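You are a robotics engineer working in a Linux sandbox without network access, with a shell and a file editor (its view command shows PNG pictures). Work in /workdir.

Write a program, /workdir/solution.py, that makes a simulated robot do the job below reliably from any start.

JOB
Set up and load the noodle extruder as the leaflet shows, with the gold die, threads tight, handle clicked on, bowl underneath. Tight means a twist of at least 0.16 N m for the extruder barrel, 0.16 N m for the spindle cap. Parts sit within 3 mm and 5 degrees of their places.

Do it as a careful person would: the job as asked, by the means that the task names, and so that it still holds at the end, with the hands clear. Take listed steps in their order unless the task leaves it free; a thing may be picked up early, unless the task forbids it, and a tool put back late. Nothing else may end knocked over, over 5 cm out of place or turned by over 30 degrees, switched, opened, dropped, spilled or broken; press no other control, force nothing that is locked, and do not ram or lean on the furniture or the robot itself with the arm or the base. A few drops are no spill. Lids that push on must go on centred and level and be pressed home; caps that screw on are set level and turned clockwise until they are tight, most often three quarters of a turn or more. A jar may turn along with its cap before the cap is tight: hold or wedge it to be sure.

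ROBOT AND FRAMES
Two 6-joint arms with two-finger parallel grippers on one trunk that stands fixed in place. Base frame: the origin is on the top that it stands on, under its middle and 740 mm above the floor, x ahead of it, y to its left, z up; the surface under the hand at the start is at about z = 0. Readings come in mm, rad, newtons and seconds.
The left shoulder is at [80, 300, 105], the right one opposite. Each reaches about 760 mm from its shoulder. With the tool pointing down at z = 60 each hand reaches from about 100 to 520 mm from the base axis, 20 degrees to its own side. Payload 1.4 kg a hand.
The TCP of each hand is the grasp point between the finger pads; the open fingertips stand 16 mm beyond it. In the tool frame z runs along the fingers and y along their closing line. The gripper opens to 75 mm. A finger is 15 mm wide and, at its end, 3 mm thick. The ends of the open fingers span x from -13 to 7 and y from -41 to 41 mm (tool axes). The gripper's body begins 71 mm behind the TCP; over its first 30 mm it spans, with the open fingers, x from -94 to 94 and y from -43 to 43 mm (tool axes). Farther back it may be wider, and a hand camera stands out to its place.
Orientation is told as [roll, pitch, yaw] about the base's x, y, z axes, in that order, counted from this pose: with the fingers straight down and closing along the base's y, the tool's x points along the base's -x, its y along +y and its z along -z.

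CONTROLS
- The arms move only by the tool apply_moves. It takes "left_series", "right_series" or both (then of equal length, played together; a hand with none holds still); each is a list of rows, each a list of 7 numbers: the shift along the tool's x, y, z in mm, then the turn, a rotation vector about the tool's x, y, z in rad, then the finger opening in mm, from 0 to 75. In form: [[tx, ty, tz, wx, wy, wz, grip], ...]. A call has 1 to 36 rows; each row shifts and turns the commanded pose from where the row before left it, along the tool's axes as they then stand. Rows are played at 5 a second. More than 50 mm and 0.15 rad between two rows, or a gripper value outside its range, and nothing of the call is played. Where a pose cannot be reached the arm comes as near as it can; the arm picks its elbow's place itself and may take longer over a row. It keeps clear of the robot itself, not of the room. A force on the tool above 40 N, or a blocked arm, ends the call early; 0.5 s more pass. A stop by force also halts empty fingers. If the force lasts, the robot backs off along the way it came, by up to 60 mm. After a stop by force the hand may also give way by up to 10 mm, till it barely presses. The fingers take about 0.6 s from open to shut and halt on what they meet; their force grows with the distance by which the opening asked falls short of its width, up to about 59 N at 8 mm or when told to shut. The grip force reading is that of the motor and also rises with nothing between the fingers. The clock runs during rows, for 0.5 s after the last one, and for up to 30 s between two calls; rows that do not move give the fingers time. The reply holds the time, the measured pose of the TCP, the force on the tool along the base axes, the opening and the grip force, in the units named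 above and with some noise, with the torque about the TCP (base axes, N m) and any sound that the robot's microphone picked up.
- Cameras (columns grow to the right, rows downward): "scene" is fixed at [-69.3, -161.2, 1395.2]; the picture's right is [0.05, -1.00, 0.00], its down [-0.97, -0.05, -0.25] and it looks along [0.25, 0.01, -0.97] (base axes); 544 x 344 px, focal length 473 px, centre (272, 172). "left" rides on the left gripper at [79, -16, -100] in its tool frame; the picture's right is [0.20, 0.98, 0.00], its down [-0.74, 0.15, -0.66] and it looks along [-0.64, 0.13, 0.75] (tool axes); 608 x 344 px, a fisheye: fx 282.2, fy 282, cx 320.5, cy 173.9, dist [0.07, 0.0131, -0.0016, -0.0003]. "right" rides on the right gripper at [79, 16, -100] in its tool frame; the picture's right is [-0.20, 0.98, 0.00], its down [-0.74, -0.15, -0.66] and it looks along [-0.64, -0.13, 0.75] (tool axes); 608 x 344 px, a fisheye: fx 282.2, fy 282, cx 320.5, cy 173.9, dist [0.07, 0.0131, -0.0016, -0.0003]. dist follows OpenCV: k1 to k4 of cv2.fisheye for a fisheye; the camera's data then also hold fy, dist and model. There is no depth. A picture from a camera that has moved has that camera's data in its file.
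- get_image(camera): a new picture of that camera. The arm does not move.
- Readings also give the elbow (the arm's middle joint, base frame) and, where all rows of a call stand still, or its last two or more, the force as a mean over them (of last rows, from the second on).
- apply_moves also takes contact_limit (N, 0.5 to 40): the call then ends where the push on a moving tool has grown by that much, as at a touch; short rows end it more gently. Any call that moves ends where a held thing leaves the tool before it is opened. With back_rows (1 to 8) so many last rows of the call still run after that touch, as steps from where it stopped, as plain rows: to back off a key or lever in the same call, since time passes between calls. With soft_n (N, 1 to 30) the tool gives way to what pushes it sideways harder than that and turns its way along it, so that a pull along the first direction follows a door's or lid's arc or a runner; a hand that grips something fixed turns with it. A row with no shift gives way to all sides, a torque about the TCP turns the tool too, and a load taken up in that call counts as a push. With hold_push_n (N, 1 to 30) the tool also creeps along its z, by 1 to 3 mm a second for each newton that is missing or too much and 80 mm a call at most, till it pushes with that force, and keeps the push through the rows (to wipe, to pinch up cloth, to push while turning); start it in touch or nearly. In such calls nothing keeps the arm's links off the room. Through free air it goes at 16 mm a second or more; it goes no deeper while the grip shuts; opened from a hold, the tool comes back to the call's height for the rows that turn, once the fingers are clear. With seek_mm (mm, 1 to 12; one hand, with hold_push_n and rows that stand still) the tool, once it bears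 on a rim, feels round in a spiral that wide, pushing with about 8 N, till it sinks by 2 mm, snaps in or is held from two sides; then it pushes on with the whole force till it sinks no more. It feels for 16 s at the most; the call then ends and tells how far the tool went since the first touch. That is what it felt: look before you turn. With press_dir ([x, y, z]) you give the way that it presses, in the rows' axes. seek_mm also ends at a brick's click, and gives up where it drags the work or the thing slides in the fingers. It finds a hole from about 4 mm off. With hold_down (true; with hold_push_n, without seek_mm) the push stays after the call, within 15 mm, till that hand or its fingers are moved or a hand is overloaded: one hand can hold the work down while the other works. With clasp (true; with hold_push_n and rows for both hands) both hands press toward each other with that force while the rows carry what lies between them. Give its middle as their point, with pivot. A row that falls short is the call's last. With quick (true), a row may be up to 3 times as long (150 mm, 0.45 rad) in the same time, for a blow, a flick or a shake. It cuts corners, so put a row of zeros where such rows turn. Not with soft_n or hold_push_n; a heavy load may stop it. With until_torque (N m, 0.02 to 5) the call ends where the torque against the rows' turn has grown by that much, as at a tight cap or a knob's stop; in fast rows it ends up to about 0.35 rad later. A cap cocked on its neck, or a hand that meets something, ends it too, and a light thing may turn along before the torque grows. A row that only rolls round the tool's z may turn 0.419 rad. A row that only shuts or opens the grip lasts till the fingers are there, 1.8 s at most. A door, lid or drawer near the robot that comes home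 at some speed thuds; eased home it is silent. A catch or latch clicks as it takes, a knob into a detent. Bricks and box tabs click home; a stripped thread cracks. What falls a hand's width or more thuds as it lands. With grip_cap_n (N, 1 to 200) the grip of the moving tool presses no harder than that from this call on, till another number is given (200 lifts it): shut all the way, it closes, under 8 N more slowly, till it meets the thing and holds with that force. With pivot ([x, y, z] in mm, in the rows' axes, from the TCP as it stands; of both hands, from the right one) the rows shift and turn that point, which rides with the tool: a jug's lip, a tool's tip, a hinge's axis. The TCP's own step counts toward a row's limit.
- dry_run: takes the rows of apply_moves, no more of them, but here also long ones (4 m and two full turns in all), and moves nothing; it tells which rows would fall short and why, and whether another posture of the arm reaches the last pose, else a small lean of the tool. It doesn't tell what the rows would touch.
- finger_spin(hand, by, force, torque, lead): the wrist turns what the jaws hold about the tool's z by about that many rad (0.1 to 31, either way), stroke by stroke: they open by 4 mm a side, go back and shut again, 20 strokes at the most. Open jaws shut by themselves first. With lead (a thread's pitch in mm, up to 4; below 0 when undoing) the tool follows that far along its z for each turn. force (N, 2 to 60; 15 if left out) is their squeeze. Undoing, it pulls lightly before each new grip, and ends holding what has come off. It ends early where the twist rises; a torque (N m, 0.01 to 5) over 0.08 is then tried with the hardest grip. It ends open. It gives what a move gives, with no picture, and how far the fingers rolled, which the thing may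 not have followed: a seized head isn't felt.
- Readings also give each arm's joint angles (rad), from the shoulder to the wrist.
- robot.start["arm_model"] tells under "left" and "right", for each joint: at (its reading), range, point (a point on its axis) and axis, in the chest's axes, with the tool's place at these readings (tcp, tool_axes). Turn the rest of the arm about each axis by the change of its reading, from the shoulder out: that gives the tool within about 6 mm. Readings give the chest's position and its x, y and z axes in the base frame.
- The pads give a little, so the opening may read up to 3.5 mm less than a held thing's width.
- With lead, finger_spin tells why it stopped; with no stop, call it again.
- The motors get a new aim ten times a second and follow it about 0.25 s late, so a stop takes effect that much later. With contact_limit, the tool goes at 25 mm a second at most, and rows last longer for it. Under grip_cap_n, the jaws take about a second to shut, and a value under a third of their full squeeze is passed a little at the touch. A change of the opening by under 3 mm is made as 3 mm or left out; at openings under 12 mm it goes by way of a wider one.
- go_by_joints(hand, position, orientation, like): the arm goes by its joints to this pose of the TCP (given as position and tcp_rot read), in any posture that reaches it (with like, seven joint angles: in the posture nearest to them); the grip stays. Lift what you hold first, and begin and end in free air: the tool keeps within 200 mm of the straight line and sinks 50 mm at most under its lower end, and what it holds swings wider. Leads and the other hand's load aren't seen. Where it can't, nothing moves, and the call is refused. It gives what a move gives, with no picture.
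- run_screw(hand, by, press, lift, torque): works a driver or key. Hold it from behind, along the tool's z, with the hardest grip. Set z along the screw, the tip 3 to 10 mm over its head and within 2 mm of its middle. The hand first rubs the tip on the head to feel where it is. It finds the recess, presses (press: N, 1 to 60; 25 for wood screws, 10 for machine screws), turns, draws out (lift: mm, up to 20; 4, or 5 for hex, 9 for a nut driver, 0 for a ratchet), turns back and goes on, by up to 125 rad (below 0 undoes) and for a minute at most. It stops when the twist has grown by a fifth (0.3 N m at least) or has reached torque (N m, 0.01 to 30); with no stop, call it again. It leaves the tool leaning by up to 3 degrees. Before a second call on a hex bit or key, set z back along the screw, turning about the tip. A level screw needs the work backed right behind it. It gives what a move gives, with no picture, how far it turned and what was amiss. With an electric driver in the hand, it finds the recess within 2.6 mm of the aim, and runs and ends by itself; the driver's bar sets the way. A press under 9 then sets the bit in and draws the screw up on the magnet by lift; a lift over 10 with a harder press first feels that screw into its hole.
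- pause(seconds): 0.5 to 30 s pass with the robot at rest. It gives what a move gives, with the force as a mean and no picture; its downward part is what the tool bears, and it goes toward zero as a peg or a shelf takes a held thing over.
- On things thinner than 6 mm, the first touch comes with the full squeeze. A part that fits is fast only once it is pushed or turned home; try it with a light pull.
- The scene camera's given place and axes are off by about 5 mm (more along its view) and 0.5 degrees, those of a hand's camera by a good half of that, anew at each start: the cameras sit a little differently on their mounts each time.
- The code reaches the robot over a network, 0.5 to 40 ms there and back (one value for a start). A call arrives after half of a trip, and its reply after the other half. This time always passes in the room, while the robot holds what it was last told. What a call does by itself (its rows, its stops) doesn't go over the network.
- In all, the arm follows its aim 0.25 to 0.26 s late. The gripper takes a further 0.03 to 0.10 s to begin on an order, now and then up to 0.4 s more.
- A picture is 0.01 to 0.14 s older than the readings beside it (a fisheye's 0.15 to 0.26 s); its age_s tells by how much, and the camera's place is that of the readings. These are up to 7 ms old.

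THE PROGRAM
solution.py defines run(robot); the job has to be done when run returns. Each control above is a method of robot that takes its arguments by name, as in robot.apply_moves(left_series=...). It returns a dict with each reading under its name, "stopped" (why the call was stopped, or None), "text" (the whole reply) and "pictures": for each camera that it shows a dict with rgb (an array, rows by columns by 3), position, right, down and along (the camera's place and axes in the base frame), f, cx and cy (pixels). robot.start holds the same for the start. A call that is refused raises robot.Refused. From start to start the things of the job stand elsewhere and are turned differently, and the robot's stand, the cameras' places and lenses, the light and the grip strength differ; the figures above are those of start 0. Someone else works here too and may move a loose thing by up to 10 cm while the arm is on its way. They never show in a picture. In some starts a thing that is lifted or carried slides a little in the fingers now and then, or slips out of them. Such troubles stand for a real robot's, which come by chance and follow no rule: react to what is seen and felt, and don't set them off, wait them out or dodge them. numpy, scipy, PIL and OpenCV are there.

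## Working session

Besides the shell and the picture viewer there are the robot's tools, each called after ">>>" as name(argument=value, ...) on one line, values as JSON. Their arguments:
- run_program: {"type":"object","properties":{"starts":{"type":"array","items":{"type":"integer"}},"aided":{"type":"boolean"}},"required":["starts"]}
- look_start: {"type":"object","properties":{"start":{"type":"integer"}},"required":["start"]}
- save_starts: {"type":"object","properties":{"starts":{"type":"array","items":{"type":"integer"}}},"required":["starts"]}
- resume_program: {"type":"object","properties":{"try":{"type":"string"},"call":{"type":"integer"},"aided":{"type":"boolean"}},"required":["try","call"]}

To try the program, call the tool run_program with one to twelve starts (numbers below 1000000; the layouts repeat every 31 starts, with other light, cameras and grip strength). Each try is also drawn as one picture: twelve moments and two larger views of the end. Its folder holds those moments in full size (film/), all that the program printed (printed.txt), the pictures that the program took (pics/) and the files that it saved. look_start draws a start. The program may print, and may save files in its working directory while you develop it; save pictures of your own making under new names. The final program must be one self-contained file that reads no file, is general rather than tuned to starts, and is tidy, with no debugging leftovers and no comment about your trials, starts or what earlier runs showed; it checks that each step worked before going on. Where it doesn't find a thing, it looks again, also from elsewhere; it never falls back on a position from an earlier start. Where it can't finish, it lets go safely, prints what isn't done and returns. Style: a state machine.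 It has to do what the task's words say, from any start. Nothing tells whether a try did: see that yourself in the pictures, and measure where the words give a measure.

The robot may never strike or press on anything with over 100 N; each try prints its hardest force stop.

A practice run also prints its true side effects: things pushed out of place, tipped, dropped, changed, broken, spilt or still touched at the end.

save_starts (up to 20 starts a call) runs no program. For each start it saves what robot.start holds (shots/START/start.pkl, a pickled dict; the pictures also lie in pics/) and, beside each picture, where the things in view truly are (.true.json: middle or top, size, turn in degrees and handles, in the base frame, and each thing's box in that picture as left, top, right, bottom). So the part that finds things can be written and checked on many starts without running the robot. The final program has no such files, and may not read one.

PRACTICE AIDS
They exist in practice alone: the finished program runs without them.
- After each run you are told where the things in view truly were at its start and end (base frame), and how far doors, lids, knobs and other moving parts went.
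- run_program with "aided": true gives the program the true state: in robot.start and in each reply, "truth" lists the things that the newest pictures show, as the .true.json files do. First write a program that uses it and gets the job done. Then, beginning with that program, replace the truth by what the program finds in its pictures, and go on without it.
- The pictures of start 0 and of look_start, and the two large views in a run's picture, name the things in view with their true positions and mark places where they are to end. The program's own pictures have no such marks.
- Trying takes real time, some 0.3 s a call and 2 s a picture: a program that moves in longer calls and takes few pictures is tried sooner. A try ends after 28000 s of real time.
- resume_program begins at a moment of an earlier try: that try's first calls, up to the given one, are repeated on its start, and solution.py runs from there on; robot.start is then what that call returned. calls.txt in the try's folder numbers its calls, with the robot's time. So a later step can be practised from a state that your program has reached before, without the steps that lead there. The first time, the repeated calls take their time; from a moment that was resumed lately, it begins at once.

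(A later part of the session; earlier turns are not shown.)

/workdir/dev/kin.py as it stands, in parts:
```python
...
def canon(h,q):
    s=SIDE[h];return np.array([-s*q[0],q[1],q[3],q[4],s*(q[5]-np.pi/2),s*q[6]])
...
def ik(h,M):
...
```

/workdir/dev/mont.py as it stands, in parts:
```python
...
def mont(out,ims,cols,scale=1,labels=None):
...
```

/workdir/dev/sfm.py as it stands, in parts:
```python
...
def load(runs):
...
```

```bash
cd /workdir; cat dev/vis.py dev/cal.py dev/cal2.py
```

```text
from mot import *
import cv2
def skew(v):
    S=np.zeros(v.shape[:-1]+(3,3));S[...,0,1]=-v[...,2];S[...,0,2]=v[...,1];S[...,1,0]=v[...,2];S[...,1,2]=-v[...,0];S[...,2,0]=-v[...,1];S[...,2,1]=v[...,0];return S
def tf(M,X): return np.asarray(X,float)@M[:3,:3].T+M[:3,3]
class Lathe:
    def __init__(s,profile,rims=None,at=np.eye(4),outline=True):
        s.p=np.array(profile,float);s.at=at;s.outline=outline
        s.rims=[i for i in range(len(s.p)) if s.p[i,0]>0] if rims is None else rims
    def edges(s,eye,step):
        e=tf(inv(s.at),eye);P=[];D=[];G=[]
        for i in s.rims:
            r,z=s.p[i];a=np.linspace(0,2*np.pi,max(12,int(6.28*r/step)),endpoint=False)
            P.append(np.c_[r*np.cos(a),r*np.sin(a),np.full(len(a),z)]);D.append(np.c_[-np.sin(a),np.cos(a),0*a]);G.append(np.full(len(a),i))
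        rho,phi=np.hypot(e[0],e[1]),np.arctan2(e[1],e[0])
        for i,((r0,z0),(r1,z1)) in enumerate(zip(s.p,s.p[1:])):
            if z1<=z0 or not s.outline: continue
            c=((z1-z0)*r0-(r1-r0)*(z0-e[2]))/((z1-z0)*rho)
            if abs(c)>=1: continue
            n=max(1,int(np.hypot(r1-r0,z1-z0)/step));t=(np.arange(n)+.5)/n
            for a in (phi+np.arccos(c),phi-np.arccos(c)):
                A=np.array([r0*np.cos(a),r0*np.sin(a),z0]);B=np.array([r1*np.cos(a),r1*np.sin(a),z1])
                P.append(A+t[:,None]*(B-A));D.append(np.tile((B-A)/np.linalg.norm(B-A),(n,1)));G.append(np.full(n,100+i))
        if not P: return np.zeros((0,3)),np.zeros((0,3)),np.zeros(0)
        return tf(s.at,np.vstack(P)),np.vstack(D)@s.at[:3,:3].T,np.concatenate(G)
    def hides(s,eye,X):
        I=inv(s.at);e=tf(I,eye);d=tf(I,X)-e;far=1-1.5/np.linalg.norm(d,axis=1);hit=np.zeros(len(d),bool)
        with np.errstate(all='ignore'):
            for (r0,z0),(r1,z1) in zip(s.p,s.p[1:]):
                if z0==z1:
                    t=(z0-e[2])/d[:,2];r=np.hypot(e[0]+t*d[:,0],e[1]+t*d[:,1]);hit|=(t>0)&(t<far)&(r>min(r0,r1))&(r<max(r0,r1));continue
                k=(r1-r0)/(z1-z0);re=r0+k*(e[2]-z0)
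                a=d[:,0]**2+d[:,1]**2-(k*d[:,2])**2;b=e[0]*d[:,0]+e[1]*d[:,1]-re*k*d[:,2];c=e[0]**2+e[1]**2-re*re;q=np.sqrt(b*b-a*c)
                for t in ((-b-q)/a,(-b+q)/a):
                    z=e[2]+t*d[:,2];hit|=(t>0)&(t<far)&(z>min(z0,z1))&(z<max(z0,z1))
        return hit
class Box:
    def __init__(s,lo,hi,show=None): s.lo=np.array(lo,float);s.hi=np.array(hi,float);s.show=show
    def edges(s,eye,step):
        P=[];D=[];G=[];B=np.array([s.lo,s.hi])
        for k in range(3):
            i,j=(k+1)%3,(k+2)%3;L=s.hi[k]-s.lo[k];n=int(L/step)
            if n<2: continue
            for u in (0,1):
                for v in (0,1):
                    p=np.zeros((n,3));p[:,k]=s.lo[k]+(np.arange(n)+.5)*L/n;p[:,i]=B[u,i];p[:,j]=B[v,j]
                    P.append(p);D.append(np.tile(np.eye(3)[k],(n,1)));G.append(np.full(n,k*4+u*2+v))
        return np.vstack(P),np.vstack(D),np.concatenate(G)
    def hides(s,eye,X):
        d=X-eye+1e-9;t0=(s.lo+.05-eye)/d;t1=(s.hi-.05-eye)/d;a=np.minimum(t0,t1).max(1);b=np.maximum(t0,t1).min(1)
        return (a<b)&(b>0)&(a<1)
def edges(parts,eye,step):
    E=[p.edges(eye,step) for p in parts];P=np.vstack([e[0] for e in E]);D=np.vstack([e[1] for e in E]);G=np.concatenate([e[2]+1000*i for i,e in enumerate(E)])
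    ok=~np.any([p.hides(eye,P) for p in parts],0)
    return P[ok],D[ok],G[ok].astype(int)
def tr(x,y,z): return T(np.eye(3),[x,y,z])
def overlay(pic,C,things,zoom=4,box=None,step=1.5):
    im=pic['rgb'][:,:,::-1];U=[]
    for parts,M in things:
        P,D,G=edges(parts,tf(inv(M),C[:3,3]),step);U.append(proj(pic,C,tf(M,P)))
    U=np.vstack(U)
    if box is None:
        lo=np.clip(U.min(0)-10,0,[590,330]).astype(int);hi=np.clip(U.max(0)+10,lo+8,[608,344]).astype(int)
    else: lo,hi=np.array(box[:2]),np.array(box[2:])
    if zoom>20: zoom=zoom/max(hi-lo)
    im=cv2.resize(im[lo[1]:hi[1],lo[0]:hi[0]],None,fx=zoom,fy=zoom,interpolation=cv2.INTER_CUBIC)
    for u in (U-lo+.5)*zoom-.5: cv2.circle(im,(int(u[0]*8),int(u[1]*8)),7,(255,0,255),-1,cv2.LINE_AA,3)
    return im[::-1,::-1]
def lab(pic):
    if 'lab' not in pic: pic['lab']=cv2.cvtColor(pic['rgb'].astype(np.float32)/255,cv2.COLOR_RGB2Lab)*np.float32([1,1.5,1.5])
    return pic['lab']
def search(pic,uv,tan,reach):
    """offset along the normal of the likeliest edge at each point, and its strength"""
    nrm=np.c_[-tan[:,1],tan[:,0]];n=int(np.ceil(reach*2))+2;s=np.arange(-n-1,n+2)*.5
    g=(uv[:,None,None]+s[:,None,None]*nrm[:,None,None]+np.array([-1.5,0,1.5])[:,None]*tan[:,None,None]).astype(np.float32).reshape(len(uv),-1,2)
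    v=cv2.remap(lab(pic),g,None,cv2.INTER_CUBIC,borderMode=cv2.BORDER_REPLICATE).reshape(len(uv),len(s),3,3).mean(2)
    m=np.linalg.norm(v[:,2:]-v[:,:-2],axis=2);s=s[2:-2]
    a,b,c=m[:,:-2],m[:,1:-1],m[:,2:];peak=(b>=a)&(b>c)
    sc=np.where(peak,b/(b+4)*np.exp(-.5*(s/(.6*reach))**2),0);k=sc.argmax(1);i=np.arange(len(uv));a,b,c=a[i,k],b[i,k],c[i,k]
    return s[k]+.25*(a-c)/np.minimum(a-2*b+c,-1e-6),np.where(sc[i,k]>0,b,0),nrm
def measure(pic,C,mask,parts,M,reach,step=3,others=()):
    P,D,G=edges(parts,tf(inv(M),C[:3,3]),step);X=tf(M,P);uv=proj(pic,C,X)
    ok=(uv[:,0]>2)&(uv[:,0]<605)&(uv[:,1]>2)&(uv[:,1]<341);ok[ok]=mask[uv[ok,1].astype(int),uv[ok,0].astype(int)]>0
    for pp,MM in others:
        for p in pp: ok&=~p.hides(tf(inv(MM),C[:3,3]),tf(inv(MM),X))
    if ok.sum()<3: return None
    P,D,G,X,uv=P[ok],D[ok],G[ok],X[ok],uv[ok];t=proj(pic,C,X+.1*D@M[:3,:3].T)-uv;t/=np.linalg.norm(t,axis=1,keepdims=True)
    off,st,nrm=search(pic,uv,t,reach)
    J=np.stack([((proj(pic,C,X+.1*e)-uv)*nrm).sum(1)*10 for e in np.eye(3)],1)
    return dict(X=X,P=P,G=G,off=off,st=st,J=J,uv=uv,nrm=nrm)
import sys;sys.path.insert(0,'/workdir/dev')
from vis import *
from sfm import load,gmask
import itertools,scipy.sparse as sp,time
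def joints(h,a):
    M,P=fk(h,a,True);R1=rz(a[0]);R4=R1@ry(a[1]+a[2]+a[3]-np.pi)
    ax=np.array([[0,0,1.],R1[:,1],R1[:,1],R1[:,1],R4[:,0],-M[:3,2]]);pt=np.array([[60,300*SIDE[h],0],P[0],P[1],P[2],P[3],P[3]])
    ms=[(1,1.4,(P[0]+P[1])/2),(2,1.0,(P[1]+P[2])/2),(3,0.45,(P[2]+P[3])/2),(4,0.35,P[3]),(5,0.8,M[:3,3]+M[:3,:3]@[-30,0,-90])]
    g=np.array([sum(m*np.cross(c-pt[j],[0,0,-9.81])@ax[j] for k,m,c in ms if k>=j)/1000 for j in range(6)])
    return M,np.vstack([np.cross(pt,ax).T,ax.T]),g
NC=30
def campose(x,v):
    h=v['h'];p=x[:NC] if h=='left' else x[NC:]
    if 'g' not in v: v['g']=joints(h,v['a'])[2];v['e']=np.zeros(6)
    g=v['g'];sg=np.tanh(g/0.08);dr=v['dir']*(np.abs(g)<0.15)
    M,S,_=joints(h,v['a']+p[:6]+p[12:18]*(g-[0,6,5.5,0,0,0])+p[18:24]*sg*[0,0,0,1,1,1]+p[24:30]*dr+v['e'])
    C=M@CAM[h]@T(rv(p[9:12]),p[6:9]);R=C[:3,:3]
    A=np.zeros((6,NC));A[:,:6]=S;A[:3,6:9]=R;A[3:,9:12]=R;A[:3,9:12]=skew(C[:3,3])@R;A[:,12:18]=S*(g-[0,6,5.5,0,0,0]);A[:,18:24]=S*sg*[0,0,0,1,1,1];A[:,24:30]=S*dr
    return C,A,S
d=np.radians
SIG=np.r_[[d(2)]*6,[3]*3,[d(.5)]*3,d(np.array([1e-3,.1,.1,.3,.3,.3])),[d(.2)]*6,[d(.2)]*6]
def features(V,n=1500):
    sift=cv2.SIFT_create(n,contrastThreshold=0.012)
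    for v in V:
        if 'uv' in v: continue
        g=cv2.cvtColor(v['p']['rgb'],cv2.COLOR_RGB2GRAY)
        k,d=sift.detectAndCompute(g,gmask(v['h']));v['uv']=np.array([x.pt for x in k])-0.25;v['d']=np.sqrt(d/d.sum(1,keepdims=True));v['b']=unproj(v['p'],v['uv'])
PAIR={}
def pairs(V):
    out=[]
    for i,j in itertools.combinations(range(len(V)),2):
        a,b=V[i],V[j];key=(a['id'],b['id'])
        if key not in PAIR:
            S=a['d']@b['d'].T;m=S.argmax(1);k=np.arange(len(m));s1=S[k,m];mut=S.argmax(0)[m]==k;S[k,m]=0
            ok=np.nonzero(mut&(1-s1<0.65*(1-S.max(1)))&(s1>.88))[0];PAIR[key]=(ok,m[ok])
        out.append((i,j,*PAIR[key]))
    return out
def tracks(V,PP,tol):
    par={}
    def find(x):
        while par.setdefault(x,x)!=x: par[x]=par[par[x]];x=par[x]
        return x
    for i,j,ka,kb in PP:
        a,b=V[i],V[j];ra=a['b'][ka]@a['C'][:3,:3].T;rb=b['b'][kb]@b['C'][:3,:3].T;t=b['C'][:3,3]-a['C'][:3,3];t/=np.linalg.norm(t)
        n=np.cross(t,ra);n/=np.linalg.norm(n,axis=1,keepdims=True)
        ok=(np.abs((n*rb).sum(1))<tol)&(ra@t>rb@t-tol)&((np.cross(t,rb)*n).sum(1)>0)
        if ok.sum()<5: continue
        for p,q in zip(ka[ok],kb[ok]): par[find((i,p))]=find((j,q))
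    G={}
    for x in list(par): G.setdefault(find(x),[]).append(x)
    return [g for g in G.values() if len({a for a,b in g})==len(g)]
def ba(V,x,G,scales,play):
    ci=np.array([i for g in G for i,k in g]);pi=np.array([n for n,g in enumerate(G) for _ in g]);b=np.array([V[i]['b'][k] for g in G for i,k in g])
    e1=np.cross(b,[0,1,0]);e1/=np.linalg.norm(e1,axis=1,keepdims=True);E=np.stack([e1,np.cross(b,e1)],1)*282
    N=len(V);K=2*NC+6*N;n=len(G);Sum=sp.csr_matrix((np.ones(len(pi)),(pi,np.arange(len(pi)))));first=np.searchsorted(pi,np.arange(n));rho=None
    for sc in scales:
        A=np.zeros((6*N,K))
        for i,v in enumerate(V):
            v['C'],a,S=campose(x,v);o=0 if v['h']=='left' else NC;A[6*i:6*i+6,o:o+NC]=a;A[6*i:6*i+6,2*NC+6*i:2*NC+6*i+6]=S
        C=np.array([v['C'] for v in V])[ci];R=C[:,:3,:3];t=C[:,:3,3];Ew=E@R.transpose(0,2,1);ray=(R@b[...,None])[...,0]
        # homogeneous points: anchor + direction / nearness
        c0=t[first];base=c0[pi]-t
        if rho is None:
            u=ray[first].copy();p=(Ew@u[pi][...,None])[...,0];q=(Ew@base[...,None])[...,0];rho=np.clip(-(Sum@(p*q).sum(1))/(Sum@(q*q).sum(1)+1e-9),1e-4,1/80)
        w=u[pi]+rho[pi,None]*base;L=np.linalg.norm(w,axis=1);r=(Ew@(w/L[:,None])[...,None])[...,0];e=np.linalg.norm(r,axis=1)
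        W=(1+(e/sc)**2)**-.75/max(.5,sc/2)*((w*ray).sum(1)>0);Jw=(Ew-r[...,None]*(w/L[:,None])[:,None])/L[:,None,None]*W[:,None,None];r=r*W[:,None]
        B=Ew[first].transpose(0,2,1)/282
        JX=np.concatenate([Jw@B[pi],Jw@base[...,None]/1000],2);JC=np.concatenate([-Jw*rho[pi,None,None],Jw@skew(w+rho[pi,None]*t)],2)
        m=len(ci);Jc=sp.bsr_matrix((JC,ci,np.arange(m+1)),shape=(2*m,6*N)).tocsr();Jx=sp.bsr_matrix((JX,pi,np.arange(m+1)),shape=(2*m,3*n)).tocsr()
        Hi=sp.bsr_matrix((np.linalg.inv((Sum@(JX.transpose(0,2,1)@JX).reshape(-1,9)).reshape(-1,3,3)+np.eye(3)*1e-2),np.arange(n),np.arange(n+1))).tocsr()
        Y=Jc.T@Jx;gx=Jx.T@r.ravel();H=(Jc.T@Jc-Y@Hi@Y.T).toarray();g=Jc.T@r.ravel()-Y@(Hi@gx)
        pw=np.r_[SIG,SIG,np.full(6*N,play)]**-2.;HH=A.T@H@A+np.diag(pw)
        s=-np.linalg.solve(HH,A.T@g+pw*np.r_[x,np.concatenate([v['e'] for v in V])]);x=x+s[:2*NC]
        for i,v in enumerate(V): v['e']=v['e']+s[2*NC+6*i:2*NC+6*i+6]
        sx=-(Hi@(gx+Y.T@(A@s))).reshape(-1,3);sc_=(A@s).reshape(-1,6)
        u=u+(B@sx[:,:2,None])[...,0];rho=rho+sx[:,2]/1000
        dc=sc_[ci[first],:3]+np.cross(sc_[ci[first],3:],c0);u=u-rho[:,None]*dc;l=np.linalg.norm(u,axis=1);u/=l[:,None];rho=np.clip(rho/l,-1e-3,1/60)
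    for v in V: v['C']=campose(x,v)[0]
    good=Sum@(e>1.2)==0;cnt=np.bincount(pi)
    for i,v in enumerate(V): v['n']=int(((ci==i)&good[pi]).sum())
    return x,np.sqrt(np.diag(np.linalg.inv(HH)))[:2*NC],(c0+u/np.maximum(rho,1e-5)[:,None])[good],cnt[good],(len(G),good.sum(),np.median(e))
def prep(V):
    for v in V: v['dir']=np.sign(v['a']-v['aprev']) if 'aprev' in v else np.zeros(6);v.pop('g',None)
def calibrate(V,verbose=True):
    prep(V);x=np.zeros(2*NC);t0=time.time();features(V);PP=pairs(V);t1=time.time()
    for v in V: v['C']=campose(x,v)[0]
    for tol,sc,play in [(.16,[30,20,12,8,5,3],d(.03)),(.03,[4,3,2,1.5,1.5],d(.1)),(.01,[1.5,1,1,1,1,1],d(.12))]:
        x,sd,X,cnt,info=ba(V,x,tracks(V,PP,tol),sc,play)
    if verbose:
        print(info,t1-t0,time.time()-t1)
        for o in (0,NC):
            for y in (x,sd): print(' off',np.degrees(y[o:o+6]).round(2),'cam',y[o+6:o+9].round(1),np.degrees(y[o+9:o+12]).round(2),'flex',np.degrees(y[o+13:o+18]).round(2),'play',np.degrees(y[o+21:o+24]).round(2),'dir',np.degrees(y[o+24:o+30]).round(2))
    return x,X,cnt
def load2(runs):
    V=[]
    for run in runs:
        st,log=pickle.load(open(f'/workdir/runs/{run}/log.pkl','rb'));last=st;hist={h:[canon(h,st[h+'_joint angles'])] for h in SIDE}
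        for i,(tag,r,c) in enumerate(log):
            if tag=='pic':
                h=list(r['pictures'])[0]
                if h=='scene': continue
                p=r['pictures'][h];a=hist[h][-1]
                ap=np.array([next((q[j] for q in hist[h][::-1] if abs(q[j]-a[j])>.01),a[j]) for j in range(6)])
                V.append(dict(id=f'{run[:3]}_{i}',h=h,p=p,C0=camT(p),a=a,M=reading(last,h),aprev=ap,grip=last[h+'_grip_width'],truth=r.get('truth')))
            else:
                last=r
                for h in SIDE: hist[h].append(canon(h,r[h+'_joint angles']))
    return V
if __name__=='__main__':
    V=load2(sys.argv[2:]);x,X,cnt=calibrate(V)
    print([v['n'] for v in V]);print('play sd',np.degrees(np.std([v['e'] for v in V],0)))
    t=X[(cnt>2)&(abs(X[:,2])<20)&(X[:,0]<500)&(X[:,0]>0)&(abs(X[:,1])<600)]
    print(len(t),np.histogram(t[:,2],np.arange(-12,16))[0])
    pickle.dump((V,X,x),open(sys.argv[1],'wb'))
import cal
from cal import *
cal.NC=NC=46
def campose(x,v):
    h=v['h'];p=x[:NC] if h=='left' else x[NC:]
    if 'g' not in v: v['g']=joints(h,v['a'])[2];v['e']=np.zeros(6)
    g=v['g'];sg=np.tanh(g/0.08);dr=v['dir']*(np.abs(g)<0.15)
    a=v['a']+p[:6]+p[12:18]*(g-[0,6,5.5,0,0,0])+p[18:24]*sg*[0,0,0,1,1,1]+p[24:30]*dr+v['e']
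    M,S,_=joints(h,a);P=fk(h,a,True)[1];u=[(P[i+1]-P[i])/np.linalg.norm(P[i+1]-P[i]) for i in range(3)]+[rz(a[0])[:,1]]
    M=M.copy();M[:3,3]+=p[35:39]@np.array(u)
    C=M@CAM[h]@T(rv(p[9:12]),p[6:9]);b0=np.array([60,300*SIDE[h],0]);Rb=rv([p[33],p[34],0]);B=T(Rb,b0-Rb@b0+p[30:33]);C=B@C;R=C[:3,:3];w=Rb@S[3:];S=np.vstack([Rb@S[:3]+skew(B[:3,3])@w,w])
    A=np.zeros((6,NC));A[:,:6]=S;A[:3,6:9]=R;A[3:,9:12]=R;A[:3,9:12]=skew(C[:3,3])@R;A[:,12:18]=S*(g-[0,6,5.5,0,0,0]);A[:,18:24]=S*sg*[0,0,0,1,1,1];A[:,24:30]=S*dr
    A[:3,30:33]=np.eye(3);A[3:5,33:35]=np.eye(2);A[:3,33:35]=skew(b0+p[30:33])[:,:2];A[:3,35:39]=np.array(u).T
    return C,A,S
cal.campose=campose

cal.SIG=np.r_[cal.SIG,[5]*3+[d(1)]*2+[1e-4]*11]
if __name__=='__main__':
    V=load2(['004_start0','005_start0','006_start0'])[:44]
    x,X,cnt=calibrate(V)
    for o in (0,NC): print('  base',x[o+30:o+33],np.degrees(x[o+33:o+35]),'links',x[o+35:o+39])
    print('  play sd',np.degrees(np.std([v['e'] for v in V],0)))
    pickle.dump((V,X,x),open('/workdir/dev/sfm0b.pkl','wb'))
```

```bash
cd /workdir; cat dev/meas.py dev/m3.py dev/f3.py; grep -n "def gmask" -A12 dev/sfm.py; cat dev/mont.py; cat start0/pics/000_scene.true.json 2>/dev/null | head -c 2500; cat shots/0/pics/*scene.true.json | head -c 3000
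```

```text
import sys;sys.path.insert(0,'/workdir/dev')
from vis import *
from sfm import gmask
from mont import mont
V,X,n=pickle.load(open('/workdir/dev/sfm0b.pkl','rb'));V=[v for v in V if v['id'][:3]=='005']
GM={h:gmask(h) for h in SIDE}
def fitall(make,dims,M,views,free,reaches,camfree=0.7,fixdims=()):
    names=list(dims);x=np.array([dims[k] for k in names],float)
    for reach in reaches:
        nd=len(x);N=6+nd+6*len(views);H=np.zeros((N,N));g=np.zeros(N);res=[]
        parts=make(**dict(zip(names,x)))
        for i,v in enumerate(views):
            m=measure(v['p'],v['C'],GM[v['h']],parts,M,reach)
            if m is None: continue
            J=np.zeros((len(m['X']),N));J[:,:3]=m['J'];J[:,3:6]=np.cross(m['X']-M[:3,3],m['J'])
            o=6+nd+6*i;J[:,o:o+3]=-m['J'];J[:,o+3:o+6]=-np.cross(m['X']-v['C'][:3,3],m['J'])
            eye=tf(inv(M),v['C'][:3,3])
            for k in range(nd):
                y=x.copy();y[k]+=.02;E=[p.edges(eye,3) for p in make(**dict(zip(names,y)))];P2=np.vstack([e[0] for e in E]);G2=np.concatenate([e[2]+1000*j for j,e in enumerate(E)])
                d=np.linalg.norm(m['P'][:,None]-P2[None],axis=2)+1e3*(m['G'][:,None]!=G2[None]);dP=P2[d.argmin(1)]-m['P'];dP[d.min(1)>.1]=0
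                J[:,6+k]=((dP@M[:3,:3].T)*m['J']).sum(1)/.02
            w=m['st']**2/(m['st']**2+9)/(1+(m['off']/(.3*reach))**2);res+=list(m['off'][w>.3])
            H+=J.T@(J*w[:,None]);g+=J.T@(w*m['off'])
        pr=np.r_[np.where(free,1e-3,1e12),[1e9 if k in fixdims else (3 if reach<3.5 else 1e4) for k in names],np.tile([1/camfree**2]*3+[(250/camfree)**2]*3,len(views))*20]
        for i,v in enumerate(views):
            v.setdefault('Cs',v['C'].copy());o=6+nd+6*i;g[o:o+6]-=pr[o:o+6]*np.r_[v['C'][:3,3]-v['Cs'][:3,3],lg(v['C'][:3,:3]@v['Cs'][:3,:3].T)]
        s=np.linalg.solve(H+np.diag(pr),g);M=T(rv(s[3:6])@M[:3,:3],M[:3,3]+s[:3]);x+=s[6:6+nd]
        for i,v in enumerate(views):
            o=6+nd+6*i;v['C']=T(rv(s[o+3:o+6])@v['C'][:3,:3],v['C'][:3,3]+s[o:o+3])
    print('pos',M[:3,3],'axis',M[:3,2],'x',M[:3,0],'rms',np.std(res),{k:round(float(a),2) for k,a in zip(names,x)})
    return M,dict(zip(names,x))
def stand(bx,by,bz,px,py,p0,p1,ro,ri,rh,top,lx,lr):
    return [Box([-bx,-by,0],[bx,by,bz]),Box([-px,-py,p0],[px,py,p1]),Lathe([(ro,p1),(ro,top),(ri,top),(ri,p1),(rh,p1)]),Lathe([(lr,bz),(lr,p0)],[],tr(lx,0,0)),Lathe([(lr,bz),(lr,p0)],[],tr(-lx,0,0))]
def sel(ids): return [v for v in V if int(v['id'][4:]) in ids]
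if __name__=='__main__':
    vs=sel([7,12,17,22,27,32,37,42,103,108,113,118,123,128,133,138])
    d=dict(bx=90,by=70,bz=12,px=82,py=36,p0=76,p1=81,ro=27,ri=23,rh=19,top=93,lx=70,lr=5)
    M,d=fitall(stand,d,T(rz(np.radians(-91)),[300,-34,0]),vs,[1]*6,[8,8,6,6,4,4,3,3,3,3,3,2,2,2,2,1.5,1.5],fixdims=['top'])
    mont('/workdir/view/a.png',[overlay(v['p'],v['C'],[(stand(**d),M)],750,step=2.5) for v in sel([7,27,103,118,123,133])],2)
    pickle.dump((V,M),open('/workdir/dev/m1.pkl','wb'))
from meas import *
import meas
V2,Ms=pickle.load(open('/workdir/dev/m1.pkl','rb'))
for v,w in zip(V,V2): v['C']=w['C']
# world alignment from the stand
Mt=T(rz(np.radians(-90.8)),[300,-34,0])@tr(0,5,0)
W=Mt@inv(Ms);print(W,np.degrees(lg(W[:3,:3])));pickle.dump(W,open('/workdir/dev/W0.pkl','wb'))
for v in V: v['C']=W@v['C']
def axpose(c,ax,h):
    z=np.array(ax,float);z/=np.linalg.norm(z);x=np.cross([0,1,.1],z);x/=np.linalg.norm(x);return T(np.c_[x,np.cross(z,x),z],np.array(c)-z*h/2)
def barrel(rc,hc,rb,ri,H,rci): return [Lathe([(rci,0),(rc,0),(rc,hc),(rb,hc),(rb,H),(ri,H),(ri,hc),(rci,hc),(rci,0)],[0,1,2,3,4,5])]
def cap(rc,hc,rn,hn,rs,hs,rt,H,rci): return [Lathe([(0,hc-3),(rci,hc-3),(rci,0),(rc,0),(rc,hc),(rn,hc),(rn,hn),(rs,hn),(rs,hs),(rt,hs),(rt,H),(0,H)],[2,3,4,6,10])]
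def die(r,ri,H,f): return [Lathe([(0,0),(r,0),(r,H),(ri,H),(ri,f),(0,f)])]
def piston(r,h,rk,H): return [Lathe([(0,0),(r,0),(r,h),(rk,h),(rk,H),(0,H)])]
def dough(r,H,c): return [Lathe([(0,0),(r-c,0),(r,c),(r,H-c),(r-c,H),(0,H)],[2,3])]
def bowl(r,H,r1,r2,r3,r4,rf): return [Lathe([(0,0),(rf,0),(r1,7),(r2,14),(r3,21),(r4,29),(r,H),(r-2,H),(r2,17),(0,6)],[1,6,7])]
def handle(rh,H,w,z0,z1,L): return [Lathe([(0,0),(rh,0),(rh,H),(0,H)]),Box([rh-2,-w,z0],[L,w,z1]),Box([-L,-w,z0],[2-rh,w,z1])]
out=[]
def near(c,dm): return [v for v in V if np.linalg.norm(v['C'][:3,3]-c)<dm and 20<proj(v['p'],v['C'],c)[0]<590 and 0<proj(v['p'],v['C'],c)[1]<260]
RS=[8,6,6,4,4,4,3,3,3,3,2.5,2.5,2,2,2]
for name,make,d,M,ids,fx in [
 ('barrel',barrel,dict(rc=30.5,hc=15,rb=25,ri=23,H=78,rci=27),axpose([355,121,36],[-.08,1,-.09],78),[47,52,57,62,133],['H']),
 ('cap',cap,dict(rc=29,hc=26,rn=10,hn=35,rs=5,hs=80,rt=4,H=92,rci=26),axpose([241,127,24],[.96,.08,-.26],92),[72,77,82,108,133],['H']),
 ('die',die,dict(r=22.5,ri=20.5,H=22,f=3),T(np.eye(3),[439,204,0]),[87,52,92,123,57],[]),
 ('piston',piston,dict(r=22,h=9,rk=7,H=24),T(np.eye(3),[346,-182,8]),[143,148,153,37,32],[]),
 ('dough',dough,dict(r=19,H=62,c=3),T(np.eye(3),[247,-182,8]),[27,22,32,37,153],['c']),
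 ('bowl',bowl,dict(r=50,H=37,r1=31,r2=39,r3=44,r4=48,rf=22),axpose([382,-480,23],[.15,-.1,1],37),[173,178,183,163,42],['H']),
 ('handle',handle,dict(rh=12,H=22,w=6.5,z0=9,z1=21,L=55),T(np.eye(3),[300,-351,8]),[158,163,168,173,37],[])]:
    print(name);c=tf(M,[0,0,d['H']/2]);vs=near(c,330)
    M,d=fitall(make,d,M,vs,[1,1,1,1,1,1],RS,fixdims=fx,camfree=.15);print('   centre',tf(M,[0,0,d['H']/2]),len(vs))
    out+=[overlay(v['p'],v['C'],[(make(**d),M)],300,step=3) for v in sel(ids)]
mont('/workdir/view/a.png',out[:20],5);mont('/workdir/view/b.png',out[20:],5)
import sys;sys.path.insert(0,'/workdir/dev')
from cal import *
from mont import mont
V=[v for v in load2(['006_start0']) if v['h']=='left'][-8:]
G=[dict(h='left',pics=[(v['p'],v['grip']) for v in V[2:]])]
for s in range(31):
    st=pickle.load(open(f'/workdir/shots/{s}/start.pkl','rb'))
    for h in SIDE: G.append(dict(h=h,pics=[(st['pictures'][h],75)]))
def wire(d,g):
    xb0,xb1,x0,d0,x1,d1,x2,d2,e0,e1,x3,d3=d;P=[];D=[]
    for s in (-1,1):
        for a,b,n in [((xb0,e0,12),(xb1,e1,-34),20),((x0,d0,13),(x1,d1,-9),10),((x3,d3,-13.5),(x2,d2,-48),16)]:
            a,b=(np.array([q[0],s*(q[1]+g/2),q[2]]) for q in (a,b));P.append(a+np.linspace(0,1,n)[:,None]*(b-a));D.append(np.tile((b-a)/np.linalg.norm(b-a),(n,1)))
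    return np.vstack(P),np.vstack(D)
d=np.array([-4,-37,5,1.7,5,6.5,4.5,24.,0,0,5,7.7])
def meas(p,C,X,D,reach):
    uv=proj(p,C,X);t=proj(p,C,X+.1*D)-uv;t/=np.linalg.norm(t,axis=1,keepdims=True);off,st,nrm=search(p,uv,t,reach)
    return off,st,np.stack([((proj(p,C,X+.1*e)-uv)*nrm).sum(1)*10 for e in np.eye(3)],1),uv
for g in G:
    g['m']=np.zeros(6);p,o=g['pics'][-1];C=CAM[g['h']];X,D=wire(d,o);uv=proj(p,C,X);t=proj(p,C,X+.1*D)-uv;t/=np.linalg.norm(t,axis=1,keepdims=True)
    gray=cv2.GaussianBlur(np.log(p['rgb'].max(2).astype(np.float32)+20),(0,0),1);gx,gy=cv2.Sobel(gray,-1,1,0),cv2.Sobel(gray,-1,0,1)
    sg=np.repeat([-1,1,1,1,-1,-1],[20,10,16,20,10,16]);best=[]
    for m in itertools.product(np.arange(-7,7.1,1),np.arange(-7,7.1,1),np.arange(-6,6.1,3)):
        u=proj(p,C@tr(*m),X).round().astype(int);best.append((np.tanh(sg*(gx[u[:,1],u[:,0]]*-t[:,1]+gy[u[:,1],u[:,0]]*t[:,0])).sum(),m))
    sc=np.array([b[0] for b in best]);k=np.abs(sc).argmax();g['m'][:3]=best[k][1];g['sc']=sc[k]

for it,reach in enumerate([5,4,4,3,3,3,3,2,2,2,2,2,2,2,2,2]):
    N=12+6*len(G);H=np.zeros((N,N));b=np.zeros(N);R=[]
    for i,g in enumerate(G):
        C=CAM[g['h']]@T(rv(g['m'][3:]),g['m'][:3])
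        for p,o in g['pics']:
            X,D=wire(d,o);off,st,J0,uv=meas(p,C,X,D,reach);J=np.zeros((len(X),N))
            for k in range(12): J[:,k]=((wire(d+np.eye(12)[k],o)[0]-X)*J0).sum(1)
            J[:,12+6*i:15+6*i]=-J0@CAM[g['h']][:3,:3];J[:,15+6*i:18+6*i]=-np.cross(X-C[:3,3],J0)@C[:3,:3]
            w=st**2/(st**2+9)/(1+(off/(.3*reach))**2)*4;H+=J.T@(J*w[:,None]);b+=J.T@(w*off);R+=list(off)
    pw=np.r_[np.full(12,.1 if it>1 else 1e5),np.tile([1/2.5**2]*3+[1/.005**2]*3,len(G))];b[12:]-=pw[12:]*np.concatenate([g['m'] for g in G])
    for o in (1,2):
        A=np.zeros((6,N))
        for i in range(o,len(G),2): A[:,12+6*i:18+6*i]=np.diag([1,1,1,300,300,300])/31*(10 if it>1 else 0)
        H+=A.T@A;b-=A.T@(A[:,12:]@np.concatenate([g['m'] for g in G]))
    s=np.linalg.solve(H+np.diag(pw),b);d+=s[:12]
    for i,g in enumerate(G): g['m']+=s[12+6*i:18+6*i]
print(d,np.median(np.abs(R)));m=np.array([g['m'] for g in G]);m[:,3:]=np.degrees(m[:,3:]);print(m[:3],m[1::2].mean(0),m[2::2].mean(0),m.std(0))
ims=[]
for g in [G[0],G[2],G[7],G[12]]:
    p,o=g['pics'][0];C=CAM[g['h']]@T(rv(g['m'][3:]),g['m'][:3]);im=cv2.resize(p['rgb'][100:300,130:530,::-1],None,fx=2,fy=2)
    for u in (proj(p,C,wire(d,o)[0])-[130,100]+.5)*2-.5: cv2.circle(im,(int(u[0]*8),int(u[1]*8)),9,(255,0,255),-1,cv2.LINE_AA,3)
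    ims.append(im)
mont('/workdir/view/a.png',ims[:2],2)
17:def gmask(h):
18-    m=np.full((344,608),255,np.uint8)
19-    poly={'left':[(252,112),(255,125),(240,283),(335,283),(345,272),(378,272),(392,140),(406,140),(500,255),(505,344),(140,344),(128,235)],
20-          'right':[(243,146),(258,148),(272,283),(330,283),(335,292),(410,290),(392,122),(406,120),(522,240),(505,344),(145,344),(155,270)]}[h]
21-    cv2.fillPoly(m,[np.array(poly)],0);return cv2.erode(m,np.ones((13,13),np.uint8))
22-def skew(v):
23-    S=np.zeros(v.shape[:-1]+(3,3));S[...,0,1]=-v[...,2];S[...,0,2]=v[...,1];S[...,1,0]=v[...,2];S[...,1,2]=-v[...,0];S[...,2,0]=-v[...,1];S[...,2,1]=v[...,0];return S
24-def tracks(V):
25-    sift=cv2.SIFT_create(2500,contrastThreshold=0.012)
26-    for v in V:
27-        g=cv2.cvtColor(v['p']['rgb'],cv2.COLOR_RGB2GRAY)
28-        k,d=sift.detectAndCompute(g,gmask(v['h']));v['uv']=np.array([x.pt for x in k])-0.25;v['d']=np.sqrt(d/d.sum(1,keepdims=True));v['b']=unproj(v['p'],v['uv'])
29-    par={}
import sys,cv2,numpy as np,os
# usage: mont.py out cols scale files...
def mont(out,ims,cols,scale=1,labels=None):
    L=[]
    for i,im in enumerate(ims):
        if scale!=1: im=cv2.resize(im,None,fx=scale,fy=scale,interpolation=cv2.INTER_CUBIC if scale>1 else cv2.INTER_AREA)
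        im=im.copy()
        if labels: cv2.putText(im,str(labels[i]),(4,16),0,0.5,(0,0,255),1,cv2.LINE_AA)
        L.append(im)
    H=max(i.shape[0] for i in L);W=max(i.shape[1] for i in L)
    L=[cv2.copyMakeBorder(i,0,H-i.shape[0],0,W-i.shape[1],0) for i in L]
    while len(L)%cols: L.append(np.zeros_like(L[0]))
    cv2.imwrite(out,np.vstack([np.hstack(L[i:i+cols]) for i in range(0,len(L),cols)]))
if __name__=='__main__':
    f=sys.argv[4:];mont(sys.argv[1],[cv2.imread(x) for x in f],int(sys.argv[2]),float(sys.argv[3]),[os.path.basename(x)[:-4] for x in f])
{"time_s": 0.0, "things": [{"name": "noodle extruder stand", "centre": [300.0, -34.0, 47.0], "size": [180.0, 140.0, 93.0], "yaw": -91.0, "tilt": 0, "foot_top_z": [0.0, 93.0], "box": [205, 148, 267, 197]}, {"name": "round hole die", "centre": [439.0, 204.0, 11.0], "size": [45.0, 45.0, 22.0], "yaw": -8.0, "tilt": 0, "foot_top_z": [0.0, 22.0], "box": [155, 117, 171, 133]}, {"name": "buckwheat dough roll", "centre": [247.0, -182.0, 39.0], "size": [38.0, 38.0, 62.0], "yaw": -46.0, "tilt": 0, "foot_top_z": [8.0, 70.0], "box": [278, 181, 291, 198]}, {"name": "extruder piston", "centre": [346.0, -182.0, 20.0], "size": [44.0, 44.0, 24.0], "yaw": -38.0, "tilt": 0, "foot_top_z": [8.0, 32.0], "box": [278, 152, 293, 167]}, {"name": "blue noodle bowl", "centre": [382.0, -480.0, 23.0], "size": [100.0, 100.0, 37.0], "yaw": 95.0, "tilt": 11, "foot_top_z": [-5.0, 52.0], "box": [369, 135, 402, 165]}, {"name": "extruder barrel", "centre": [355.0, 121.0, 36.0], "size": [61.0, 61.0, 78.0], "yaw": 123.0, "tilt": 95, "foot_top_z": [2.0, 71.0], "box": [171, 139, 201, 159]}, {"name": "spindle cap", "centre": [241.0, 127.0, 24.0], "size": [58.0, 58.0, 92.0], "yaw": 49.0, "tilt": 105, "foot_top_z": [-21.0, 69.0], "box": [171, 174, 191, 206]},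 {"name": "spindle handle", "centre": [300.0, -351.0, 19.0], "size": [24.0, 110.0, 22.0], "yaw": -90.0, "tilt": 0, "foot_top_z": [8.0, 30.0]}, {"name": "extruder parts board", "centre": [309.0, 247.0, 4.0], "size": [330.0, 130.0, 8.0], "yaw": -95.0, "tilt": 0, "foot_top_z": [0.0, 8.0], "box": [94, 138, 202, 194]}, {"name": "slotted die", "centre": [311.0, 376.0, 19.0], "size": [45.0, 45.0, 22.0], "yaw": -95.0, "tilt": 0, "foot_top_z": [8.0, 30.0], "box": [98, 153, 110, 169]}, {"name": "dough board", "centre": [300.0, -345.0, 4.0], "size": [330.0, 130.0, 8.0], "yaw": -90.0, "tilt": 0, "foot_top_z": [0.0, 8.0], "box": [284, 155, 393, 201]}, {"name": "noodle extruder leaflet", "centre": [593.0, -61.0, 133.0], "size": [420.0, 193.0, 265.0], "yaw": -82.0, "tilt": 0, "foot_top_z": [0.0, 265.0], "box": [168, 18, 322, 119]}, {"name": "purple towel", "centre": [641.0, -490.0, 23.0], "corners": [[625.0, -362.0, 13.0], [530.0, -507.0, 9.0], [713.0, -606.0, 6.0], [746.0, -590.0, 18.0]], "top_z": 82.0, "own_corners": [[645.0, -409.0, 3.0], [530.0, -507.0, 9.0], [741.0, -549.0, 3.0], [609.0, -416.0, 48.0]], "lies_open": 0.27, "box": [354, 47, 422, 110]}]}
```

View /workdir/start0/pics/000_scene.png

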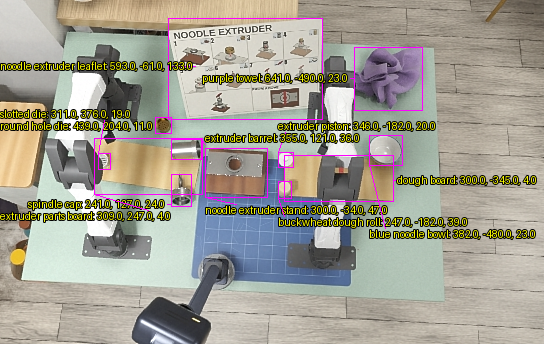

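```bash
cd /workdir; ls view | head -50; cat > /tmp/a.py <<'E'
import sys;sys.path.insert(0,'/workdir/dev')
from vis import *
from mont import mont
V,X,n=pickle.load(open('/workdir/dev/sfm0b.pkl','rb'))
print([v['id'] for v in V])
ids=['005_27','005_103','005_57','005_77','005_163','005_118']
mont('/workdir/view/a.png',[v['p']['rgb'][::-1,::-1,::-1] for i in ids for v in V if v['id']==i],2,1.2)
E
python3 /tmp/a.py
```

```text
a.png
b.png
leaf0.png
sc0.png
sc1.png
sc2.png
sc3.png
['004_6', '004_8', '004_10', '004_12', '004_14', '004_16', '004_18', '004_20', '005_7', '005_12', '005_17', '005_22', '005_27', '005_32', '005_37', '005_42', '005_47', '005_52', '005_57', '005_62', '005_67', '005_72', '005_77', '005_82', '005_87', '005_92', '005_97', '005_103', '005_108', '005_113', '005_118', '005_123', '005_128', '005_133', '005_138', '005_143', '005_148', '005_153', '005_158', '005_163', '005_168', '005_173', '005_178', '005_183']
```

View /workdir/view/a.png

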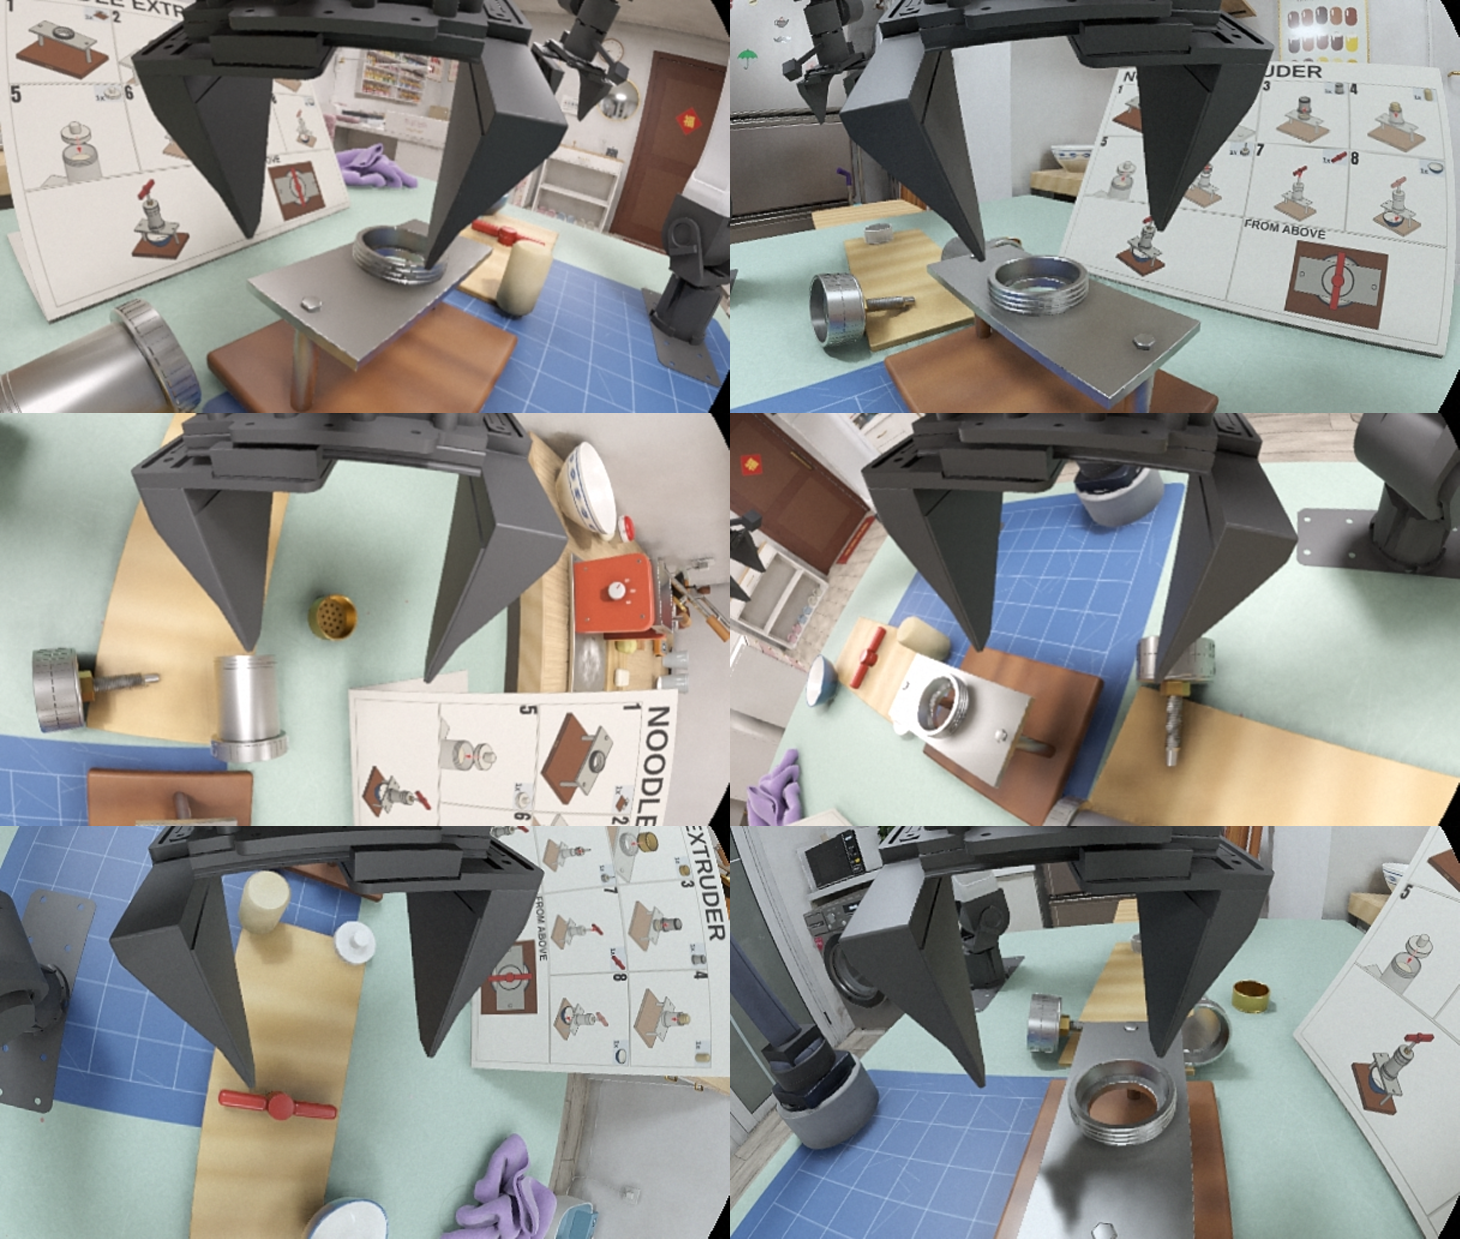

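```bash
cd /workdir; cat > /tmp/a.py <<'E'
import sys;sys.path.insert(0,'/workdir/dev')
from mot import *
st,log=pickle.load(open('/workdir/runs/006_start0/log.pkl','rb'))
a0=None
for tag,r,c in log:
    if tag.startswith('fr'):
        ac=ik('left',c['left'])
        if a0 is None: a0=ac
        print(tag,'%.1f'%r['time'],np.degrees(canon('left',r['left_joint angles'])-a0).round(2),r['left_force'],r['left_torque'])
print(log[-1][1]['text'])
E
python3 /tmp/a.py
```

```text
fr 0.0 47.5 [-0.14  0.27 -0.01  0.16 -0.11  0.25] [2.0, -1.0, 1.5] [0.03, 0.0, 0.02]
fr 0.5 48.2 [0.43 0.27 0.16 0.33 0.17 0.48] [0.9, -0.6, 1.5] [0.0, 0.04, -0.05]
fr 1.0 49.0 [0.72 0.67 0.79 0.96 0.86 0.93] [-2.1, 0.5, -0.6] [-0.03, -0.08, -0.08]
fr 1.5 49.7 [1.24 0.78 1.77 1.25 1.38 1.56] [-0.1, -1.0, 0.3] [-0.04, -0.02, -0.02]
fr 2.0 50.4 [1.75 1.3  2.51 1.53 1.66 2.08] [0.4, -0.9, 3.1] [0.04, 0.05, -0.01]
fr 2.2 51.1 [2.04 1.7  2.51 1.82 1.78 2.08] [-6.0, 2.3, -2.5] [-0.06, -0.04, -0.12]
fr 2.4 51.9 [2.44 2.16 2.57 2.16 1.89 2.14] [-3.0, 0.5, -1.3] [-0.01, -0.02, -0.01]
fr 2.6 52.6 [2.44 2.16 2.68 2.22 2.18 2.48] [3.0, -0.5, 2.2] [-0.05, -0.01, -0.02]
fr 2.8 53.3 [2.61 2.39 2.8  2.57 2.58 2.48] [-0.8, -0.6, 1.5] [-0.04, 0.0, -0.03]
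fr 3.0 54.1 [2.61 2.79 2.97 2.74 2.58 2.65] [-0.1, -0.4, 0.9] [-0.02, 0.0, -0.05]
fr 2.8 54.8 [2.72 2.79 2.97 2.85 2.58 2.65] [2.0, -0.8, 0.6] [0.01, 0.01, 0.04]
fr 2.6 55.5 [2.55 2.79 2.91 2.74 2.58 2.65] [-1.5, 1.2, -1.4] [-0.05, 0.01, 0.01]
fr 2.4 56.3 [2.44 2.79 2.57 2.45 2.47 2.48] [-3.8, 1.9, -3.6] [-0.01, -0.08, -0.03]
fr 2.2 57.0 [2.55 2.39 2.57 2.22 2.29 2.08] [3.6, -0.7, 1.4] [0.07, 0.04, 0.07]
fr 2.0 57.7 [2.27 2.39 2.4  2.16 2.35 2.14] [-2.3, 1.0, -2.8] [-0.01, -0.05, 0.01]
fr 1.8 58.5 [2.15 1.87 2.4  1.82 1.66 1.68] [1.2, 0.1, 0.1] [0.04, 0.04, 0.0]
fr 1.6 59.2 [1.92 1.76 2.11 1.76 1.78 1.68] [-2.6, 1.7, -1.1] [0.08, 0.03, 0.01]
fr 1.4 59.9 [1.75 1.59 1.88 1.53 1.66 1.28] [0.4, 1.9, -0.5] [-0.01, 0.04, 0.02]
fr 1.2 60.7 [1.64 1.41 1.88 1.13 1.09 0.88] [0.9, 0.0, -0.4] [-0.01, 0.0, 0.02]
fr 1.0 61.4 [1.12 1.07 1.59 0.96 1.15 0.88] [3.8, -1.0, 1.7] [0.0, 0.07, -0.01]
fr 0.5 62.1 [0.95 0.67 0.96 0.62 0.57 0.48] [4.2, -1.0, 1.0] [0.07, 0.04, 0.04]
fr 0.0 62.9 [0.26 0.21 0.39 0.22 0.4  0.25] [-0.9, 1.2, -1.7] [0.02, 0.04, 0.01]
fr -0.5 63.6 [-0.08 -0.19 -0.12 -0.36 -0.11 -0.56] [-2.6, 1.7, -3.8] [0.03, -0.03, 0.03]
fr -1.0 64.3 [-0.88 -0.93 -0.53 -0.99 -0.8  -1.07] [4.0, -0.5, 2.9] [0.02, 0.09, -0.03]
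fr -1.1 65.1 [-0.94 -0.82 -0.64 -0.99 -0.91 -1.07] [-0.6, 0.8, -0.8] [0.05, 0.0, -0.06]
fr -1.2 65.8 [-1.06 -1.11 -0.64 -1.16 -0.91 -1.13] [-0.1, -0.8, -0.5] [0.01, 0.02, 0.06]
fr -1.3 66.5 [-1.17 -1.34 -0.93 -1.45 -1.03 -1.24] [4.9, -1.0, 2.3] [0.06, 0.05, 0.01]
fr -1.4 67.3 [-1.17 -1.22 -1.04 -1.45 -1.2  -1.36] [1.2, 0.7, -0.4] [0.06, 0.04, 0.0]
time: 67.3
left_position: [364.9, 188.8, 173.5]
left_tcp_rot: [-0.012, -0.466, -0.346]
left_force: [1.2, 0.7, -0.4]
left_torque: [0.06, 0.04, 0.0]
left_grip_width: 75.0
left_grip_force: 0.1
left_joint angles: [0.344, -0.049, 0.0, 1.703, 1.023, 1.559, -0.002]
left_elbow: [67.0, 298.0, 369.0]
right_position: [378.6, -279.6, 171.9]
right_tcp_rot: [0.004, -0.305, 0.009]
right_force: [0.7, -0.8, -0.3]
right_torque: [-0.02, 0.04, -0.01]
right_grip_width: 75.0
right_grip_force: 0.1
right_joint angles: [0.063, 0.079, 0.0, 1.548, 1.21, 1.585, 0.052]
right_elbow: [101.1, -297.0, 368.0]
left joints allow a turn about the tool's z of: [2.094, -2.094]
chest position: [-0.1, -0.2, 105.0]
chest axes: [[1.0, 0.0, 0.0], [0.0, 1.0, 0.0], [0.0, 0.0, 1.0]]
```

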